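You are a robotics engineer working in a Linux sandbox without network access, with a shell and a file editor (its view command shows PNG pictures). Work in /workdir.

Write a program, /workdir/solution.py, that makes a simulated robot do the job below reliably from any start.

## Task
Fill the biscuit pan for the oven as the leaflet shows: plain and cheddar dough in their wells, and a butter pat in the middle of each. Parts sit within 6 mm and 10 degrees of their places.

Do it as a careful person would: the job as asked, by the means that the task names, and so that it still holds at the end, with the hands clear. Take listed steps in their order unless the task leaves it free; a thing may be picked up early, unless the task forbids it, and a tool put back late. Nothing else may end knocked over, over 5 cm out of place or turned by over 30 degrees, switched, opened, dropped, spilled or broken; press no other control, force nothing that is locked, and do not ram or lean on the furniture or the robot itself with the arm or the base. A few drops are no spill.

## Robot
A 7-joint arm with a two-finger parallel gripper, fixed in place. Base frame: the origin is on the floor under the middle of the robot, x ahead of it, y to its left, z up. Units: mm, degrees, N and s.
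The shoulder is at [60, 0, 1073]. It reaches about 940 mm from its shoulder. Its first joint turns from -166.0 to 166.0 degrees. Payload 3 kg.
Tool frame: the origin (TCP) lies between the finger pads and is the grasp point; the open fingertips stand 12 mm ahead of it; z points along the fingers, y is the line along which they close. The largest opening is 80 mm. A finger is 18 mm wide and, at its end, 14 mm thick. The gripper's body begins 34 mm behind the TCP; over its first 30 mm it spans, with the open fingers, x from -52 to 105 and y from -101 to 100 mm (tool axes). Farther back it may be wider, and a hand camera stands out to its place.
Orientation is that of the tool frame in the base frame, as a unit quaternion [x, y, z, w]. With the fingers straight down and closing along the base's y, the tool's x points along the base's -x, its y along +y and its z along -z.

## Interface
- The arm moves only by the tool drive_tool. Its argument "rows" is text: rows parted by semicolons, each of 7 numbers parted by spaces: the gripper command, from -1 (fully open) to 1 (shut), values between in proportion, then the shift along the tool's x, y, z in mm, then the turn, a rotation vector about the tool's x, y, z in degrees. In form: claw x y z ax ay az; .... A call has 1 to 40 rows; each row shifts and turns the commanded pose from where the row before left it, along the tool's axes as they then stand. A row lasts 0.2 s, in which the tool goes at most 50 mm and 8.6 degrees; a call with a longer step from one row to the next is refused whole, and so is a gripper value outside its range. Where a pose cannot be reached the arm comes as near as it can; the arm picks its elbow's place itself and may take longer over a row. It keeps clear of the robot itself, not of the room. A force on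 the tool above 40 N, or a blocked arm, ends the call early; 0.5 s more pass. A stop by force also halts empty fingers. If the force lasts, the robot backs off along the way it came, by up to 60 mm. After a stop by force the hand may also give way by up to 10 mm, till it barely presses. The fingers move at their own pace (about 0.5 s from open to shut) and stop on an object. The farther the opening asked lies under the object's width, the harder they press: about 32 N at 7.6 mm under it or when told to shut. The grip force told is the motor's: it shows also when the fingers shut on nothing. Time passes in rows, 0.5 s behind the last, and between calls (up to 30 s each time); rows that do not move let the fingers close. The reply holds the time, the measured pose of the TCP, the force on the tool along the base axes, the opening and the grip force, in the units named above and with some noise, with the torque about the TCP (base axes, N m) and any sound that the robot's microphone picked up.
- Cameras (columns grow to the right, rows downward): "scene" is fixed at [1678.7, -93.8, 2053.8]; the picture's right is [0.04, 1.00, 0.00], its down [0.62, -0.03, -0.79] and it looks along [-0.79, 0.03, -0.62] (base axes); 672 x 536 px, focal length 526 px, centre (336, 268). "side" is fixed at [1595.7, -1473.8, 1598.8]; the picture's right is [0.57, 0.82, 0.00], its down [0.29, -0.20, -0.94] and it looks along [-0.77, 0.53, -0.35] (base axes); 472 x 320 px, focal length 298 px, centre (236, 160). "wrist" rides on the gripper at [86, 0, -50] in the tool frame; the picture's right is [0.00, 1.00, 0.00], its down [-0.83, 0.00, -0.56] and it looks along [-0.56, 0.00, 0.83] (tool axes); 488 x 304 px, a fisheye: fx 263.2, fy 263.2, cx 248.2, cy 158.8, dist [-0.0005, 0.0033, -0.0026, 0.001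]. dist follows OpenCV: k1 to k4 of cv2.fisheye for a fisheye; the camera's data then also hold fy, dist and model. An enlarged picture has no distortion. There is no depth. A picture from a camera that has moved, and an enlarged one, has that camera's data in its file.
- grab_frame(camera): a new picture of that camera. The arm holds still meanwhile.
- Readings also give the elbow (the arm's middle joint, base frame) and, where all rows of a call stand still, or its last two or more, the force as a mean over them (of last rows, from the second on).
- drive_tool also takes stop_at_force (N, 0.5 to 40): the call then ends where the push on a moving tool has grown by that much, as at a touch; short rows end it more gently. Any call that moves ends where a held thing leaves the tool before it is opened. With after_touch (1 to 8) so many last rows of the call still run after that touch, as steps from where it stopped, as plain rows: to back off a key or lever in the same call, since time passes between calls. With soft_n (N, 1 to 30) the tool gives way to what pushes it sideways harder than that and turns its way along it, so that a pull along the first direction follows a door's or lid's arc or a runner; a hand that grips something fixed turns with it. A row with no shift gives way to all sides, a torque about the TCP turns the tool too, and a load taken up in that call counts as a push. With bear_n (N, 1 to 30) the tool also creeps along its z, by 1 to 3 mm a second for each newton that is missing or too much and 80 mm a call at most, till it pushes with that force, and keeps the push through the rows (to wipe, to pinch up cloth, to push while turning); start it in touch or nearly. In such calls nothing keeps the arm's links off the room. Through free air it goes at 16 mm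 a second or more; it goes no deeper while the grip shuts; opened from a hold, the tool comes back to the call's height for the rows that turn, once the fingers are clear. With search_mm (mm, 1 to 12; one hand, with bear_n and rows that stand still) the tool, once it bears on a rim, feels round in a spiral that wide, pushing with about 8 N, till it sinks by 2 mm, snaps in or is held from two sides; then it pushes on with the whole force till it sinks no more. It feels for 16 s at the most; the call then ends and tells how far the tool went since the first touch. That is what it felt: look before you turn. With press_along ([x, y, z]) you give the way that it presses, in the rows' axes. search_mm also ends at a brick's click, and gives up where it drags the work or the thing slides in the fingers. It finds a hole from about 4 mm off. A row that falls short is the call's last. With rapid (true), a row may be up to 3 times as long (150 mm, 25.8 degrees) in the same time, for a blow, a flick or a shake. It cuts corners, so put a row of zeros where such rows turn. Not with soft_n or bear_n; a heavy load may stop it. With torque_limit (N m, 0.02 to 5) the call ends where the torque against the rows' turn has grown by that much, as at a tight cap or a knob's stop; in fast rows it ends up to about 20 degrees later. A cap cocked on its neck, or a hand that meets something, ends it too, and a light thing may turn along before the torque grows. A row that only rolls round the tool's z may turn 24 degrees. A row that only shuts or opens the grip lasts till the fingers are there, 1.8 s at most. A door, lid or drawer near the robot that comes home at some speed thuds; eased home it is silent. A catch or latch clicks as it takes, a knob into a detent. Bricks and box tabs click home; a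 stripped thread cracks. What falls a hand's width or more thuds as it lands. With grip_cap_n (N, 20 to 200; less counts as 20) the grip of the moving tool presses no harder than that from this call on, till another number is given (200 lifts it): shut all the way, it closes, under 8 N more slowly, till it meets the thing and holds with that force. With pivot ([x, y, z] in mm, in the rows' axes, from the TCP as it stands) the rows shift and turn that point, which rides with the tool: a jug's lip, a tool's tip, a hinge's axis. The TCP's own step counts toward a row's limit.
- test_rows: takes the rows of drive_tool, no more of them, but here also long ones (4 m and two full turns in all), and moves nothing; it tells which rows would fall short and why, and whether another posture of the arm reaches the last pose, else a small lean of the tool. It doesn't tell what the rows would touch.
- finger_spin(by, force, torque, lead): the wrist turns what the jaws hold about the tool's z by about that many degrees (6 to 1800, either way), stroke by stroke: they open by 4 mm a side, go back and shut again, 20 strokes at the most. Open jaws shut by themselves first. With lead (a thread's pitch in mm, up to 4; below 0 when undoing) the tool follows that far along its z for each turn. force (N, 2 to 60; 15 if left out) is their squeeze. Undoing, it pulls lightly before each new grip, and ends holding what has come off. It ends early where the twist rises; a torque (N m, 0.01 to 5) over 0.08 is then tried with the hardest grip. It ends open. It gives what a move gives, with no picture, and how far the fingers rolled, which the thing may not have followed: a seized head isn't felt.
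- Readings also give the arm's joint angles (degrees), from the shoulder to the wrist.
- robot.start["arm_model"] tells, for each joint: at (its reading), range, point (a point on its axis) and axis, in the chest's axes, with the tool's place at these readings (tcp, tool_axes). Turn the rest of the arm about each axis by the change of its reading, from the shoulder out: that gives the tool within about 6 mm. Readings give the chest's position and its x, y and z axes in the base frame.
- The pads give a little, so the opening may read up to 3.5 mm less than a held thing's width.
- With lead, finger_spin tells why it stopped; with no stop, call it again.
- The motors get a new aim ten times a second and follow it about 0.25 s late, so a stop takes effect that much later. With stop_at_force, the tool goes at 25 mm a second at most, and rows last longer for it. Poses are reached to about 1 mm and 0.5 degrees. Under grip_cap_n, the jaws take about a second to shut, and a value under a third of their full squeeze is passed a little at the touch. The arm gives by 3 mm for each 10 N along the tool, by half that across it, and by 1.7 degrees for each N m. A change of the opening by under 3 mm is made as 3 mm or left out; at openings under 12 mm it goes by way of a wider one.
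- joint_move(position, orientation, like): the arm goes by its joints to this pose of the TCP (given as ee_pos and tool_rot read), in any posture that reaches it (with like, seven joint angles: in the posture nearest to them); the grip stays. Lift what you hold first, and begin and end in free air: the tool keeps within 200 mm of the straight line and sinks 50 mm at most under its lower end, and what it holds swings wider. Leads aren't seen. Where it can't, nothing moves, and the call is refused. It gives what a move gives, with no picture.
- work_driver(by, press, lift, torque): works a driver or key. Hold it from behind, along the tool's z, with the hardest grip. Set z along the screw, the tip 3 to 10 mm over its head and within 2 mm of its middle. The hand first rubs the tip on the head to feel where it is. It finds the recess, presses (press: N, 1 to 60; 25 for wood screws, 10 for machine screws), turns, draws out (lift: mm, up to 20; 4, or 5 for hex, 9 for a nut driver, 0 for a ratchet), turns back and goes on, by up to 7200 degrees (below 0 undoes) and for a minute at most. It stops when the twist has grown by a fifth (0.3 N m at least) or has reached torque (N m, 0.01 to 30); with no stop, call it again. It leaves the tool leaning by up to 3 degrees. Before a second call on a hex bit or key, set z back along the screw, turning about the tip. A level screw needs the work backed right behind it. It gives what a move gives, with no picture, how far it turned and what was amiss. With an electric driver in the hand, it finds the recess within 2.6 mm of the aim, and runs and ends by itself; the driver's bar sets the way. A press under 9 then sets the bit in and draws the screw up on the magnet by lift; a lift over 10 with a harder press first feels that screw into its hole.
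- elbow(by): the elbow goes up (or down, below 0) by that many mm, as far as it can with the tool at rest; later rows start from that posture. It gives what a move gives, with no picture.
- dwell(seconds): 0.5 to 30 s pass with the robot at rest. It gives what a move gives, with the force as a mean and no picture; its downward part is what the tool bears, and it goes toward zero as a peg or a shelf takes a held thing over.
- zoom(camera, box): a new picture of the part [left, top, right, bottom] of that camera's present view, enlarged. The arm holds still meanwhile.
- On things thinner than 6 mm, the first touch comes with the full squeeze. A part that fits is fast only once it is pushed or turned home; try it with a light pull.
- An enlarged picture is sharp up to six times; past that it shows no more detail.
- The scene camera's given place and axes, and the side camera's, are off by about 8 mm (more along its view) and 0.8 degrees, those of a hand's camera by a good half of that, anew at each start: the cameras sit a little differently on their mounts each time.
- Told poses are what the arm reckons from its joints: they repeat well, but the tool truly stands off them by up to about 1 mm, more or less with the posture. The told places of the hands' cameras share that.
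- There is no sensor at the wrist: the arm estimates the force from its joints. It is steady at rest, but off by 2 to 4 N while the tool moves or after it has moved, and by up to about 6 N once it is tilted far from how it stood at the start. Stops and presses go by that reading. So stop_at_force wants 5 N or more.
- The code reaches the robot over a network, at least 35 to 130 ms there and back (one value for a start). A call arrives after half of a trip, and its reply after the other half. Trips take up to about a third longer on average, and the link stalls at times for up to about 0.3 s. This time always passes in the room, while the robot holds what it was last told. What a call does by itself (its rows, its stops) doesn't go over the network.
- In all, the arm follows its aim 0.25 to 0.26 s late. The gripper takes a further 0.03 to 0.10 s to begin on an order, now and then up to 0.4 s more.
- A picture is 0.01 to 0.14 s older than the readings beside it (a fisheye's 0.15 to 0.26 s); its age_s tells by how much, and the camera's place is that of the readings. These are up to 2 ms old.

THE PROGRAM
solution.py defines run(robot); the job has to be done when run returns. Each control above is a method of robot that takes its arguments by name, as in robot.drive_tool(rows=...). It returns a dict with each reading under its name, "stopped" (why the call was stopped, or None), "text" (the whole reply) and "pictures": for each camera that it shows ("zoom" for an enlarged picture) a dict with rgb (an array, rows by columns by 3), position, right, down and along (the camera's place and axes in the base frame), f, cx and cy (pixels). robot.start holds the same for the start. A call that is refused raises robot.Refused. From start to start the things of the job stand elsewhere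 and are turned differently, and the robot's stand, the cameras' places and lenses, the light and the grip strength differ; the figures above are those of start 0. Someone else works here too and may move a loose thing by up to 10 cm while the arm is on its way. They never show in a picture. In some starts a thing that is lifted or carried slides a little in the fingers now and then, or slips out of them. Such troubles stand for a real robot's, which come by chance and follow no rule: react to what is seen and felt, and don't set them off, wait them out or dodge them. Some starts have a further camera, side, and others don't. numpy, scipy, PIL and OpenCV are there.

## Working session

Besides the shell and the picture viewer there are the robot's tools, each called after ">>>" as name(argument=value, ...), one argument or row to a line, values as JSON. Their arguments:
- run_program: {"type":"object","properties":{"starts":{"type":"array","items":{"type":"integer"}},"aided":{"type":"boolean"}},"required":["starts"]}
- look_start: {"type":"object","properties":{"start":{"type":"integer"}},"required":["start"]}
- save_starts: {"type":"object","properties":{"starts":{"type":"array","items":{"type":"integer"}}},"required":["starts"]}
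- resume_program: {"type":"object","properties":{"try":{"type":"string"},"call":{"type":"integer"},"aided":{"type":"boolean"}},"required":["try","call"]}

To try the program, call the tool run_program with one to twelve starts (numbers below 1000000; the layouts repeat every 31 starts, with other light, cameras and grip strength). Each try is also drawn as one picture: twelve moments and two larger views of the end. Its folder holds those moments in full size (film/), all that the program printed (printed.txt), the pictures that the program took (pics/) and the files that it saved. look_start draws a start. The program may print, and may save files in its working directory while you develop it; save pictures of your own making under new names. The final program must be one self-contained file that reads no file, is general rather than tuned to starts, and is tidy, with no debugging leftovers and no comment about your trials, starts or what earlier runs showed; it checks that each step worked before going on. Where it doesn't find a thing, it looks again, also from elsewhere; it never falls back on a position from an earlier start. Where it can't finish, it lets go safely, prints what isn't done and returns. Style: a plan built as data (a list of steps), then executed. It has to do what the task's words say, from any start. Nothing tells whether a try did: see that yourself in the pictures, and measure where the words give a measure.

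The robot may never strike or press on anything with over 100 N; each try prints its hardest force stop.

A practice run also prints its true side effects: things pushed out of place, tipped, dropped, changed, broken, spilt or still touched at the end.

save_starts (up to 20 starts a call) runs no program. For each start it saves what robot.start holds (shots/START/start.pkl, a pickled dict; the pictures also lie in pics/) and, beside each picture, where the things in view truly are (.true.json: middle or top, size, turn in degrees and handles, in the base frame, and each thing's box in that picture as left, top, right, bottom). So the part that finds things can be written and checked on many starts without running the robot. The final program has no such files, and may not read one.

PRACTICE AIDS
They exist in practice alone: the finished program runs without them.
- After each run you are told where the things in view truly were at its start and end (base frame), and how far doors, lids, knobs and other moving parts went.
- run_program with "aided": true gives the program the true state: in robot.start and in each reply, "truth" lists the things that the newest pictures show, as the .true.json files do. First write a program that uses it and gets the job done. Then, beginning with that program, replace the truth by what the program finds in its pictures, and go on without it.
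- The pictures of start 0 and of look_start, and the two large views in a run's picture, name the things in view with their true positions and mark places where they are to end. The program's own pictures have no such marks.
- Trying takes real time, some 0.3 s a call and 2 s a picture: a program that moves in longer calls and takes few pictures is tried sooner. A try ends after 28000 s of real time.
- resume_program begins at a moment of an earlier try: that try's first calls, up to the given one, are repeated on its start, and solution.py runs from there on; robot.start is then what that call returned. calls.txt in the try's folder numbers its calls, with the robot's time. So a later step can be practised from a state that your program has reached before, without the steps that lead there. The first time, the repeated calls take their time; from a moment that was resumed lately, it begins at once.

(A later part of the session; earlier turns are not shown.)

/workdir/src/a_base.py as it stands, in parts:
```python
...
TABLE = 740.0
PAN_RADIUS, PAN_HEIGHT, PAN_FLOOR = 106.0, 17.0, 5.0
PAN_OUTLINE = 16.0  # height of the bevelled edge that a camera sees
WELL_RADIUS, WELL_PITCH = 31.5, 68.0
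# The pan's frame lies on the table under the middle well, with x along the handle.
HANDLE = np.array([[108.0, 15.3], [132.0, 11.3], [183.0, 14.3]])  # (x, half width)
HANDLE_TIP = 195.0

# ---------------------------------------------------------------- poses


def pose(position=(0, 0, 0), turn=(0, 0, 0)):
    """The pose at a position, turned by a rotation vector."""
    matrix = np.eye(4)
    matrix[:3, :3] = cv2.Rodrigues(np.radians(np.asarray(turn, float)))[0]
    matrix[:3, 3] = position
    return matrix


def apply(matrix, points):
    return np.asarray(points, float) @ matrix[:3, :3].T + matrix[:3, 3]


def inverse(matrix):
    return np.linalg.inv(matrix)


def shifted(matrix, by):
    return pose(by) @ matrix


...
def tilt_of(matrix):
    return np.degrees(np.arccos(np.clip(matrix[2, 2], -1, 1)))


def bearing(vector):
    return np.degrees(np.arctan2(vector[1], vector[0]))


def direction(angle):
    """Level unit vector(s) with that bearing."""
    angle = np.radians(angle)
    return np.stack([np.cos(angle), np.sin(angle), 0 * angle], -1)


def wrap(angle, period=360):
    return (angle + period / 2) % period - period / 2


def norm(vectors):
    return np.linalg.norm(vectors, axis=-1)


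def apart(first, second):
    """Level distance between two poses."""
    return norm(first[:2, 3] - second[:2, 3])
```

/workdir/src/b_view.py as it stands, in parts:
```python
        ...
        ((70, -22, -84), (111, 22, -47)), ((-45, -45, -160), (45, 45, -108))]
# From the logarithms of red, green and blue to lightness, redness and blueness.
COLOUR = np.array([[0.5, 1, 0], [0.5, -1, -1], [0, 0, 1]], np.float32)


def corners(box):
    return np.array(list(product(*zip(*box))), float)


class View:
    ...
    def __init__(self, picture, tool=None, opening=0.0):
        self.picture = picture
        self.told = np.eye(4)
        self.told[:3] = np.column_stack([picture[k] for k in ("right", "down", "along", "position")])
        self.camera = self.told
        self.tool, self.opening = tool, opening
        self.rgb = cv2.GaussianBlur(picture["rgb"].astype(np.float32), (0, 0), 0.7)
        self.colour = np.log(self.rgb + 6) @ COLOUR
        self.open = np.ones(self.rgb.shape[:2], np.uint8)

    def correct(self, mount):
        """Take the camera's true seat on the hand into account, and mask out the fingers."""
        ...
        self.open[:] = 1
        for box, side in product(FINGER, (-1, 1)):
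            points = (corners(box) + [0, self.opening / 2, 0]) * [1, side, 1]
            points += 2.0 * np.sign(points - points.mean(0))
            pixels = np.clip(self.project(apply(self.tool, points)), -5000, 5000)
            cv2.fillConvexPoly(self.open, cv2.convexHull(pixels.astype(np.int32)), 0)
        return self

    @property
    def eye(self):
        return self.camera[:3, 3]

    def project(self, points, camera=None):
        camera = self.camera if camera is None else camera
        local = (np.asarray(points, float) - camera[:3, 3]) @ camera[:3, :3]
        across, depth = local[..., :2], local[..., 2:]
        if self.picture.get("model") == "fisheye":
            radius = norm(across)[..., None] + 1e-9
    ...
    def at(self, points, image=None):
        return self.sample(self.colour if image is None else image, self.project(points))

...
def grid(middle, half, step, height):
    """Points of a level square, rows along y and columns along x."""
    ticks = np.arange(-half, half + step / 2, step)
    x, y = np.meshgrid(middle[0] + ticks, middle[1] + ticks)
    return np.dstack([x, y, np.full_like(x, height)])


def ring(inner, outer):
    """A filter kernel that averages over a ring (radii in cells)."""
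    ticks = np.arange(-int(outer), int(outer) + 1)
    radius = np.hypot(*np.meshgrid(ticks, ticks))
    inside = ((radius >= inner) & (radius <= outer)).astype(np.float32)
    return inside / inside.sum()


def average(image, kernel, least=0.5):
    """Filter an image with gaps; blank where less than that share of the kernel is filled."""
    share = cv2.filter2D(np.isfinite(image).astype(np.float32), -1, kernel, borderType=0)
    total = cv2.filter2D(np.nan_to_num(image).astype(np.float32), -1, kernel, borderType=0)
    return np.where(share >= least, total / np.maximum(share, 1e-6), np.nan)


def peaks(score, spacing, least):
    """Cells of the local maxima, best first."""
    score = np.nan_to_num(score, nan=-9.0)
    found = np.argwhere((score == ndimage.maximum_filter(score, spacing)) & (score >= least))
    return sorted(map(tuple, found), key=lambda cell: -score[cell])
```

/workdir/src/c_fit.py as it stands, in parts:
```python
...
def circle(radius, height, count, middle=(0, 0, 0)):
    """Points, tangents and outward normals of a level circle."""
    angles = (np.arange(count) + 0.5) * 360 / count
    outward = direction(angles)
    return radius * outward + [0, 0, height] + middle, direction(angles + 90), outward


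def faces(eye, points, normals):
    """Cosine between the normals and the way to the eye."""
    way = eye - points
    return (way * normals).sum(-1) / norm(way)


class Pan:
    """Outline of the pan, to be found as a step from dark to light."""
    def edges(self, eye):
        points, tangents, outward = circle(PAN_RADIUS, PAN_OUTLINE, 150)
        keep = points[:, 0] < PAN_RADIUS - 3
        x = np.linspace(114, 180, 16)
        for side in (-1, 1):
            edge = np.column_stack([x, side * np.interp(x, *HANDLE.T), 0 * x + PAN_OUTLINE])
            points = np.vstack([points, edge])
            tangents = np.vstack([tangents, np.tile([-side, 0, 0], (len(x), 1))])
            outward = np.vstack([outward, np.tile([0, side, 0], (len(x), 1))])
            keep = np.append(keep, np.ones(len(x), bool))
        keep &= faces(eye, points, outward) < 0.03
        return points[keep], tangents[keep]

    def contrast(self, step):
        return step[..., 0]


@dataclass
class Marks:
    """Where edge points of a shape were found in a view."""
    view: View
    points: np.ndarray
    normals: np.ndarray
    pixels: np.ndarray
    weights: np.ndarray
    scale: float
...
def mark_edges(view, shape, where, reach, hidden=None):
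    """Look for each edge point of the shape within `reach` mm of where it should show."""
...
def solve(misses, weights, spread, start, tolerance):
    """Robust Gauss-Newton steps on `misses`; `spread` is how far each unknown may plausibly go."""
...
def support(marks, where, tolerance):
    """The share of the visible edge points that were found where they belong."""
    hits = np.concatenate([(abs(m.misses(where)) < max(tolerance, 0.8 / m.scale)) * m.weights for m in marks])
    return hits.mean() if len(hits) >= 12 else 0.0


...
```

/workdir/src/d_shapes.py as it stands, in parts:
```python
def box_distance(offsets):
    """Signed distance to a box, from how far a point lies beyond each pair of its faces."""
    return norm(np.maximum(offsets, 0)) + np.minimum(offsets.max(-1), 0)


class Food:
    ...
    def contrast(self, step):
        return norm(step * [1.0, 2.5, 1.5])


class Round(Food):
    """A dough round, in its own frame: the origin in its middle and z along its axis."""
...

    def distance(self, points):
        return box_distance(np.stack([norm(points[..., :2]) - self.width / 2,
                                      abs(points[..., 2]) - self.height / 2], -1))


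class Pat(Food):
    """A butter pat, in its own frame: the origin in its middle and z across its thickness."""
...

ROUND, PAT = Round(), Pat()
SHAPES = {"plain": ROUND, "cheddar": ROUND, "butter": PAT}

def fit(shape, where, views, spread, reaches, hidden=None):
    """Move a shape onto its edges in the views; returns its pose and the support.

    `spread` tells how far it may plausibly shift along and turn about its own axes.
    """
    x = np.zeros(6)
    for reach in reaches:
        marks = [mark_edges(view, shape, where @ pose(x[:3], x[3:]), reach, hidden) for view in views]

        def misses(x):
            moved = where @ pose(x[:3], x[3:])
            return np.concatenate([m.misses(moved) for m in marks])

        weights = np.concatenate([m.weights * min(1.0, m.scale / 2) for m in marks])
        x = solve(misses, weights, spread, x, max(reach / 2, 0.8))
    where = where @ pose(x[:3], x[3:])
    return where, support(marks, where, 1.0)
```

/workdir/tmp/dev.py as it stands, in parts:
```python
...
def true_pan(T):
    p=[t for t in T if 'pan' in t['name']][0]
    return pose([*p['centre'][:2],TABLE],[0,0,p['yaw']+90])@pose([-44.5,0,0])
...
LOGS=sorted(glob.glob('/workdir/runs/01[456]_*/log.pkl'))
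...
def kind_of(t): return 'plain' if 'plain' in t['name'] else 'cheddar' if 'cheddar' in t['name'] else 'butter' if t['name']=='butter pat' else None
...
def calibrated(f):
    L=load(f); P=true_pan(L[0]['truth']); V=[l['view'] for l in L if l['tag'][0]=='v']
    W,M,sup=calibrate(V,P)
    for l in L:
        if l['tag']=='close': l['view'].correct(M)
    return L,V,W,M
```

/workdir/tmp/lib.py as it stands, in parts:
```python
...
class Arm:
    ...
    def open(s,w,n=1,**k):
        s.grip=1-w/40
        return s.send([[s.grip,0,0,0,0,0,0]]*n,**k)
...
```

```bash
cd /workdir && python3 - <<'E'
s=open('src/b_view.py').read()
s=s.replace('''# From the logarithms of red, green and blue to lightness, redness and blueness.
COLOUR = np.array([[0.5, 1, 0], [0.5, -1, -1], [0, 0, 1]], np.float32)
''','''# From the logarithms of red, green and blue to lightness, redness and paleness.
COLOUR = np.array([[0.5, 1.0, -0.15], [0.5, -1.2, -1.15], [0.0, 0.2, 1.0]], np.float32)
# Mean and spread of each material's colour, counted from that of the table top.
TINTS = {"plain": ((0.46, -0.111, 0.11), (0.25, 0.02, 0.09)),
         "cheddar": ((0.31, 0.045, -0.52), (0.25, 0.055, 0.23)),
         "butter": ((0.41, -0.192, -0.26), (0.3, 0.025, 0.14)),
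         "wood": ((0.05, -0.012, -0.03), (0.35, 0.025, 0.11))}
OTHER_TINTS = 0.5  # density of all other colours, on the scale of those above
''')
s=s.replace('''        self.open = np.ones(self.rgb.shape[:2], np.uint8)
''','''        self.open = np.ones(self.rgb.shape[:2], np.uint8)
        self.materials = {}
''')
s=s.replace('''    @property
    def eye''','''    def classify(self, wood):
        """Work out for each pixel how likely it shows each material."""
        colour = cv2.GaussianBlur(self.colour, (0, 0), max(0.6, self.picture["f"] / 350)) - wood
        density = {name: np.exp(-0.5 * norm((colour - mean) / spread) ** 2) / np.prod(spread) / 16
                   for name, (mean, spread) in TINTS.items()}
        total = sum(density.values()) + OTHER_TINTS
        self.materials = {name: (value / total).astype(np.float32) for name, value in density.items()}
        return self

    @property
    def eye''')
open('src/b_view.py','w').write(s)
s=open('src/c_fit.py').read()
s=s.replace('''        points, tangents, outward = circle(PAN_RADIUS, PAN_OUTLINE, 150)
        keep = points[:, 0] < PAN_RADIUS - 3
''','''        points, tangents, outward = circle(PAN_RADIUS, PAN_OUTLINE, 150)
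        belly, facing = circle(*PAN_BELLY, 150)[0], faces(eye, points, outward)
        points = np.where(facing[:, None] > 0.1, belly, points)
        keep = (points[:, 0] < PAN_RADIUS - 4) & ((facing < 0.03) | (facing > 0.1))
''').replace('''            outward = np.vstack([outward, np.tile([0, side, 0], (len(x), 1))])
            keep = np.append(keep, np.ones(len(x), bool))
        keep &= faces(eye, points, outward) < 0.03
''','''            keep = np.append(keep, faces(eye, edge, np.array([0, side, 0])) < 0.03)
''').replace('''        return step[..., 0]

''','''        return step[..., 0]

    def distance(self, points):
        level, height = points[..., :2], points[..., 2]
        disc = box_distance(np.stack([norm(level) - PAN_RADIUS, height - PAN_HEIGHT], -1))
        well = norm(level[..., None, :] - WELLS[:, :2]).min(-1)
        hollow = box_distance(np.stack([well - WELL_RADIUS, PAN_FLOOR - height], -1))
        handle = box_distance(abs(points - [HANDLE_TIP - 48, 0, 0]) - [48, HANDLE[0, 1], PAN_HEIGHT])
        return np.minimum(np.maximum(disc, -hollow), handle)

''',1).replace('Pan()','PAN').replace('''@dataclass
class Marks''','''PAN = Pan()
WELLS = np.vstack([np.zeros(3), WELL_PITCH * direction(60.0 * np.arange(6))])  # 1 is next to the handle


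@dataclass
class Marks''')
open('src/c_fit.py','w').write(s)
s=open('src/a_base.py').read()
s=s.replace('PAN_OUTLINE = 16.0  # height of the bevelled edge that a camera sees\n','PAN_OUTLINE = 16.0  # height of the bevelled rim, the outline on its far side\nPAN_BELLY = (105.5, 7.0)  # radius and height of the outline on its near side\n')
s=s.replace('''HANDLE_TIP = 195.0
''','''HANDLE_TIP = 195.0
BOARD = 7.5  # thickness of the pastry board and the butter slab
# The leaflet's frame lies in the middle of its lower edge, with x the way that it leans back.
LEAFLET_WIDTH, LEAFLET_DEPTH, LEAFLET_HEIGHT = 420.0, 193.0, 265.0
''')
open('src/a_base.py','w').write(s)
s=open('src/d_shapes.py').read()
s=s.replace('[1.0, 2.5, 1.5]','[1.0, 4.0, 1.5]')
s=s[:s.index('def fit(')]+'''def fit(shape, where, views, spread, reaches, hidden=None, axes=np.eye(4)):
    """Move a shape onto its edges in the views; returns its pose and the support.

    `spread` tells how far it may plausibly shift along and turn about the given axes.
    """
    frame = axes.copy()
    frame[:3, 3] = where[:3, 3]
    inside = inverse(frame) @ where

    def moved(x):
        return frame @ pose(x[:3], x[3:]) @ inside

    x = np.zeros(6)
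    for reach in reaches:
        marks = [mark_edges(view, shape, moved(x), reach, hidden) for view in views]
        weights = np.concatenate([m.weights * min(1.0, m.scale / 2) for m in marks])
        x = solve(lambda x: np.concatenate([m.misses(moved(x)) for m in marks]),
                  weights, spread, x, max(reach / 2, 0.8))
    return moved(x), support(marks, moved(x), 1.0)


'''
s=s.replace('''    def distance(self, points):
        return box_distance(np.stack([norm''','''    def hull(self):
        return np.vstack([circle(self.width / 2, side * self.height / 2, 24)[0] for side in (-1, 1)])

    def face(self):
        return np.vstack([circle(radius, self.rims[0][1], 16)[0] for radius in (19, 23)])

    def distance(self, points):
        return box_distance(np.stack([norm''')
s=s.replace('''    def distance(self, points):
        return box_distance(abs(points) - self.half)
''','''    def hull(self):
        return corners((-self.half, self.half))

    def face(self):
        return grid((0, 0), 8, 4, self.height / 2).reshape(-1, 3)

    def distance(self, points):
        return box_distance(abs(points) - self.half)


class Leaflet:
    """The leaflet with its stand, as a wedge."""

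    def distance(self, points):
        x, y, z = np.moveaxis(points, -1, 0)
        sheet = (z * LEAFLET_DEPTH - x * LEAFLET_HEIGHT) / np.hypot(LEAFLET_DEPTH, LEAFLET_HEIGHT)
        return box_distance(np.stack([np.maximum(sheet, z - LEAFLET_HEIGHT), abs(y) - LEAFLET_WIDTH / 2,
                                      x - LEAFLET_DEPTH], -1))
''').replace('ROUND, PAT = Round(), Pat()','ROUND, PAT, LEAFLET = Round(), Pat(), Leaflet()')
open('src/d_shapes.py','w').write(s)
E
cat > src/e_scene.py <<'E'
# ---------------------------------------------------------------- what lies on the table


@dataclass(eq=False)
class Piece:
    kind: str
    pose: np.ndarray
    views: list = field(default_factory=list)  # the views that show it where it lies now

    @property
    def shape(self):
        return SHAPES[self.kind]

    @property
    def middle(self):
        return self.pose[:3, 3]

    def distance(self, points):
        return self.shape.distance(apply(inverse(self.pose), points))


def mosaic(views, points, material):
    """How likely these points show a material, on average over the views that are near enough."""
    layers = np.array([np.where(norm(points - view.eye) < 500, view.at(points, view.materials[material]), np.nan)
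                       for view in views])
    count = np.isfinite(layers).sum(0)
    return np.where(count > 0, np.nansum(layers, 0) / np.maximum(count, 1), np.nan)


def tint(views, piece):
    """The share of the piece's top that has its colour; None where no view shows it."""
    points = apply(piece.pose, piece.shape.face())
    shares = np.concatenate([view.at(points, view.materials[piece.kind]) for view in views])
    shares = shares[np.isfinite(shares)]
    return shares.mean() if len(shares) >= len(points) / 2 else None


class Scene:
    """What the pictures have shown: the pan, the leaflet, the food and any other clutter."""

    def __init__(self):
        self.pan = self.leaflet = self.clutter = None
        self.pieces = []

    def well(self, number):
        return self.pan @ pose(WELLS[number])

    def clearance(self, points, ignore=None):
        """Distance from the points to the nearest thing, the table left aside."""
        nearest = PAN.distance(apply(inverse(self.pan), points))
        middle = points.reshape(-1, 3).mean(0)
        extent = norm(points - middle).max()
        for piece in self.pieces:
            if piece is not ignore and norm(piece.middle - middle) < extent + 60:
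                nearest = np.minimum(nearest, piece.distance(points))
        return nearest

    def leaflet_clearance(self, points):
        if self.leaflet is None:
            return np.full(points.shape[:-1], np.inf)
        return LEAFLET.distance(apply(inverse(self.leaflet), points))

    def cluttered(self, points):
        """How likely something other than bare wood lies under the points."""
        origin, step, image = self.clutter
        cells = ((points[..., :2] - origin) / step)[..., ::-1]
        return ndimage.map_coordinates(image, np.moveaxis(cells, -1, 0), order=1)

    def hiding(self, subject):
        """A test for which points the other things hide from a view."""
        def hidden(view, points):
            way = view.eye - points
            steps = np.array([2, 4, 7, 11, 16, 22, 30, 40, 52])[:, None, None]
            rays = points + steps * way / norm(way)[:, None]
            covered = np.zeros(len(points), bool)
            if subject is not None:
                covered = (PAN.distance(apply(inverse(self.pan), rays)) < 0).any(0)
            for piece in self.pieces:
                if piece is not subject and norm(points - piece.middle).min() < 80:
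                    covered |= (piece.distance(rays) < 0.3).any(0)
            return covered
        return hidden

    def floors(self, where):
        """Heights on which a piece may rest at that place."""
        if apart(where, self.pan) < PAN_RADIUS:
            return TABLE + np.array([PAN_FLOOR, PAN_HEIGHT, PAN_FLOOR + ROUND.height])
        return TABLE + np.array([0, BOARD])

    def settle(self, piece, where, views):
        """Put a fitted pose on the surface next under it, and fit once more at that height."""
        flat = tilt_of(where) < 5
        if flat:
            where = pose(where[:3, 3], [0, 0, bearing(where[:, 0])])
        gaps = self.floors(where) - apply(where, piece.shape.hull())[:, 2].min()
        gap = gaps[abs(gaps).argmin()]
        if abs(gap) > 3.5:
            return where
        lean = 0.001 if flat else 2
        return fit(piece.shape, shifted(where, [0, 0, gap]), views, [4, 4, 0.001, lean, lean, 6], (2.5, 1.5),
                   self.hiding(piece))[0]

    def measure(self, piece, views, thorough=False):
        """Fit the piece to the views, also from tilted guesses; returns its pose and the support."""
        def attempt(start, reaches):
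            return fit(piece.shape, start, views, [5, 5, 4, 10, 10, 15], reaches, self.hiding(piece))

        where, best = attempt(piece.pose, (5, 3, 2, 1.5))
        if thorough or best < 0.85 or tilt_of(where) > 4:
            top = apply(where, [0, 0, piece.shape.height / 2])
            level = pose(turn=[0, 0, bearing(where[:, 0])]) @ pose([0, 0, -piece.shape.height / 2])
            for angle in range(0, 360, 60):
                other, share = attempt(pose(top, 18 * direction(float(angle))) @ level, (4, 3, 2, 1.5))
                if share > best + 0.02 and apart(other, where) < 12:
                    where, best = other, share
        return self.settle(piece, where, views), best

    def candidates(self, kind, views):
        """Places that have the colour and size of that kind, best first."""
        shape = SHAPES[kind]
        step, middle = 2.5, apply(self.pan, [60, -40, 0])
        inner, outer = (ring(4, 9), ring(13, 16)) if shape is ROUND else (ring(0, 3.6), ring(8, 10))
        tops = TABLE + shape.height + np.array([-2, 6, 17, 31])
        scores = []
        for top in tops:
            points = grid(middle, 460, step, top)
            share = mosaic(views, points, kind)
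            score = average(share, inner, 0.7) - 0.6 * np.nan_to_num(average(share, outer))
            score[self.leaflet_clearance(points) < 5] = 0
            if top > tops[1]:
                score[norm(points - self.pan[:3, 3]) > PAN_RADIUS + 40] = 0
            scores.append(np.nan_to_num(score))
        for cell in peaks(np.max(scores, 0), 9, 0.3)[:16]:
            top = tops[np.argmax([score[cell] for score in scores])]
            yield np.array([*points[cell][:2], top - shape.height / 2])

    def discover(self, kind, views, wanted):
        """Add the pieces of that kind that the views show, up to the number wanted."""
        found = []
        for middle in self.candidates(kind, views):
            shape = SHAPES[kind]
            if any(other.shape is shape and norm(other.middle - middle) < 0.7 * shape.width
                   for other in self.pieces + [piece for _, piece in found]):
                continue
            piece = Piece(kind, pose(middle))
            piece.views = [view for view in views if norm(view.eye - middle) < 500 and tint([view], piece)]
            if not piece.views:
                continue
            if shape is PAT:
                tries = [fit(PAT, pose(middle, [0, 0, turn]), piece.views, [4, 4, 3, 2, 2, 15], (4, 2.5, 1.5))
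                         for turn in (0, 30, 60)]
                piece.pose = max(tries, key=lambda result: result[1])[0]
            piece.pose, share = self.measure(piece, piece.views)
            colour = tint(piece.views, piece) or 0
            if share > 0.4 and colour > 0.5:
                found.append((share + colour, piece))
        missing = wanted - sum(piece.kind == kind for piece in self.pieces)
        found.sort(key=lambda result: -result[0])
        self.pieces += [piece for _, piece in found[:max(missing, 0)]]

    def map_table(self, views):
        """Note where the table isn't bare, and find the leaflet's lower edge beyond the handle."""
        step = 3.0
        points = grid(self.pan[:3, 3], 560, step, TABLE)
        self.clutter = (points[0, 0, :2], step, np.nan_to_num(1 - mosaic(views, points, "wood"), nan=0.5))
        along = np.linspace(-LEAFLET_WIDTH / 2, LEAFLET_WIDTH / 2, 43)
        probes = [([x, y, 0], np.sign(x)) for x in (-16, -5, 5, 16) for y in along]
        probes += [([x, side * (LEAFLET_WIDTH / 2 + y), 0], -2 * np.sign(y))
                   for x in (3, 8, 13) for side in (-1, 1) for y in (-24, -14, -5, 5, 14, 24)]
        weights = np.array([weight for _, weight in probes])
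        shifts = np.array(list(product(np.arange(220, 380, 4), np.arange(-240, 120, 6), [0])))
        best, self.leaflet = 0.2, None
        for turn in np.arange(-12, 12.1, 1.5):
            placed = apply(pose(turn=[0, 0, turn]), [probe for probe, _ in probes]) + shifts[:, None]
            scores = self.cluttered(apply(self.pan, placed)) @ weights / abs(weights).sum() * 2
            if scores.max() > best:
                best, self.leaflet = scores.max(), self.pan @ pose(shifts[scores.argmax()], [0, 0, turn])


def wood_colour(views, pan):
    """The colour of the table round the pan, by which the light's cast is taken out."""
    points = apply(pan, np.vstack([circle(radius, 0, 90)[0] for radius in (120, 128)]))
    return np.nanmedian(np.vstack([view.at(points) for view in views]), 0)


E
cat > tmp/t8.py <<'E'
exec(open('/workdir/tmp/dev.py').read())
G=[]
for f in LOGS:
    L,V,W,M=calibrated(f); t0=time.time()
    w=wood_colour(V,W); [v.classify(w) for v in V]
    S=Scene(); S.pan=W; S.map_table(V); t1=time.time()
    for k,n in (('plain',4),('cheddar',3),('butter',7)): S.discover(k,V,n+3)
    T=[t for t in L[3]['truth'] if kind_of(t)]
    lf=[t for l in L for t in l['truth'] if t['name']=='leaflet']
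    c=apply(S.leaflet,[96.5,0,0])
    print(f[-16:-8],'pan',(W-true_pan(L[0]['truth']))[:2,3],'leaf',c[:2],round(bearing(S.leaflet[:,0])-90,1),[(t['centre'],t['yaw']) for t in lf[:1]],len(S.pieces),'t',round(t1-t0,1),round(time.time()-t1,1))
    for p in S.pieces:
        t=min(T,key=lambda t:norm(p.middle-t['centre'])); e=p.middle-t['centre']; et=tilt_of(p.pose)-t['tilt']; ey=wrap(bearing(p.pose[:,0])-t['yaw'],90)*(p.kind=='butter')
        if kind_of(t)!=p.kind or norm(e)>2.8 or abs(et)>5 or abs(ey)>4: print('    ',p.kind,p.middle,e,round(et),t['tilt'],round(ey),len(p.views),round(tint(p.views,p),2))
    im=cv2.cvtColor((S.clutter[2]*255).astype(np.uint8),cv2.COLOR_GRAY2BGR)
    for q in apply(S.leaflet,[[0,y,0] for y in range(-210,211,20)]): cv2.circle(im,tuple(((q[:2]-S.clutter[0])/3).astype(int)),1,(0,0,255),-1)
    G.append(im[::-1])
cv2.imwrite('tmp/a.png',np.vstack([np.hstack(G[:4]),np.hstack(G[4:8])]))
E
python3 tmp/t8.py
```

```text
_start31 pan [-0.33  0.56] leaf [587.77 752.36] 4.5 [] 18 t 0.7 6.6
     plain [773.51 651.37 761.86] [118.51  96.37   1.86] 2 17 0 1 0.97
     plain [861.08 500.88 752.3 ] [137.08  36.88  -9.7 ] 18 0 0 1 0.72
     cheddar [654.55 557.24 754.  ] [-0.45  2.24 -6.  ] -17 17 0 2 0.83
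     cheddar [709.34 584.69 761.66] [54.34 29.69  1.66] 1 17 0 1 0.56
     cheddar [954.25 546.25 763.85] [230.25  82.25   1.85] 5 0 0 1 0.55
_start33 pan [ 0.37 -0.67] leaf [516.29 755.03] -4.6 [] 15 t 0.6 5.6
     plain [681.12 193.72 753.11] [ 4.12 -2.28 -5.89] 5 13 0 1 0.74
     plain [709.78 588.91 752.99] [ 0.78 -4.09 -1.01] 17 0 0 2 0.79
     plain [911.9  505.29 754.78] [137.9   41.29  -7.22] 16 0 0 1 0.69
     cheddar [579.58 207.02 754.47] [-0.42  0.02  0.47] 12 0 0 4 0.56
     cheddar [769.59 200.05 757.9 ] [-17.41   0.05  -1.1 ] -6 14 0 1 0.59
_start37 pan [-1.82 -0.14] leaf [886.86 109.62] -49.4 [([890.0, 101.0, 873.0], -49.0)] 14 t 0.6 5.2
     plain [ 592.45 -374.41  760.1 ] [-3.55  1.59  0.1 ] 8 17 0 2 0.71
     butter [475.13 -20.33 746.5 ] [-2.87  0.67  0.5 ] 0 0 2 5 0.99
     butter [573.17 161.99 754.  ] [-2.83 -0.01  1.  ] 0 0 -1 2 0.98
_start40 pan [0.38 0.54] leaf [441.09 698.39] 3.0 [] 15 t 0.6 6.8
     plain [736.73 418.19 758.74] [ 0.73  1.19 -3.26] 12 0 0 3 0.96
     plain [634.87 393.27 761.37] [-1.13 -0.73 -0.63] 9 0 0 5 0.96
     plain [859.36 453.58 753.27] [123.36  36.58  -8.73] 21 0 0 1 0.59
     cheddar [732.54 185.68 756.26] [ 3.54  1.68 -5.74] 20 0 0 3 0.84
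_start41 pan [0.75 1.03] leaf [579.35 760.71] 4.5 [] 18 t 0.6 6.1
     plain [772.41 222.91 751.83] [ 9.41  0.91 -9.17] -1 18 0 3 0.8
     plain [898.55 494.82 759.78] [113.55  15.82  -2.22] 13 0 0 1 0.58
     cheddar [817.82 640.71 763.62] [78.82 66.71  3.62] 9 15 0 1 0.64
     cheddar [995.24 545.08 761.32] [210.24  66.08  -0.68] 17 0 0 1 0.64
     cheddar [800.41 583.77 762.08] [61.41  9.77  2.08] 4 15 0 1 0.61
_start42 pan [0.84 0.49] leaf [530.36 690.45] 1.5 [] 17 t 0.6 5.1
     cheddar [764.25 533.4  752.69] [-1.75  6.4  -6.31] 3 13 0 1 0.64
     cheddar [783.13 193.06 760.12] [ 2.13  1.06 -1.88] 14 0 0 3 0.8
     cheddar [993.32 493.23 761.59] [219.32  64.23  -0.41] 18 0 0 1 0.7
     cheddar [942.86 267.91 754.84] [161.86  75.91  -7.16] 13 0 0 1 0.74
     cheddar [864.48 561.25 752.17] [98.48 34.25 -6.83] 2 13 0 1 0.62
_start44 pan [-0.33 -1.21] leaf [815.72 199.43] -46.6 [] 15 t 0.6 5.1
     plain [ 533.08 -291.78  761.5 ] [-0.92 -2.78 -0.5 ] 0 0 0 2 0.99
     plain [ 892.76 -253.44  755.09] [102.76  39.56  -4.91] -1 17 0 1 0.67
     cheddar [853.19 -90.57 752.84] [ 0.19 -2.57 -1.16] 5 0 0 1 0.91
     cheddar [ 785.8  -298.77  748.44] [ -4.2   -5.77 -11.56] -3 17 0 2 0.89
_start45 pan [-0.68 -1.96] leaf [360.06 801.01] -1.5 [([424.0, 795.0, 873.0], -1.0)] 15 t 0.6 4.6
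     plain [555.87 638.05 751.57] [-1.13 -1.95 -2.43] 13 0 0 2 0.86
     plain [627.59 254.08 761.85] [-8.41 -1.92  0.85] 2 17 0 1 0.75
     plain [761.67 555.26 754.  ] [137.67  41.26  -8.  ] 0 0 0 1 0.62
```

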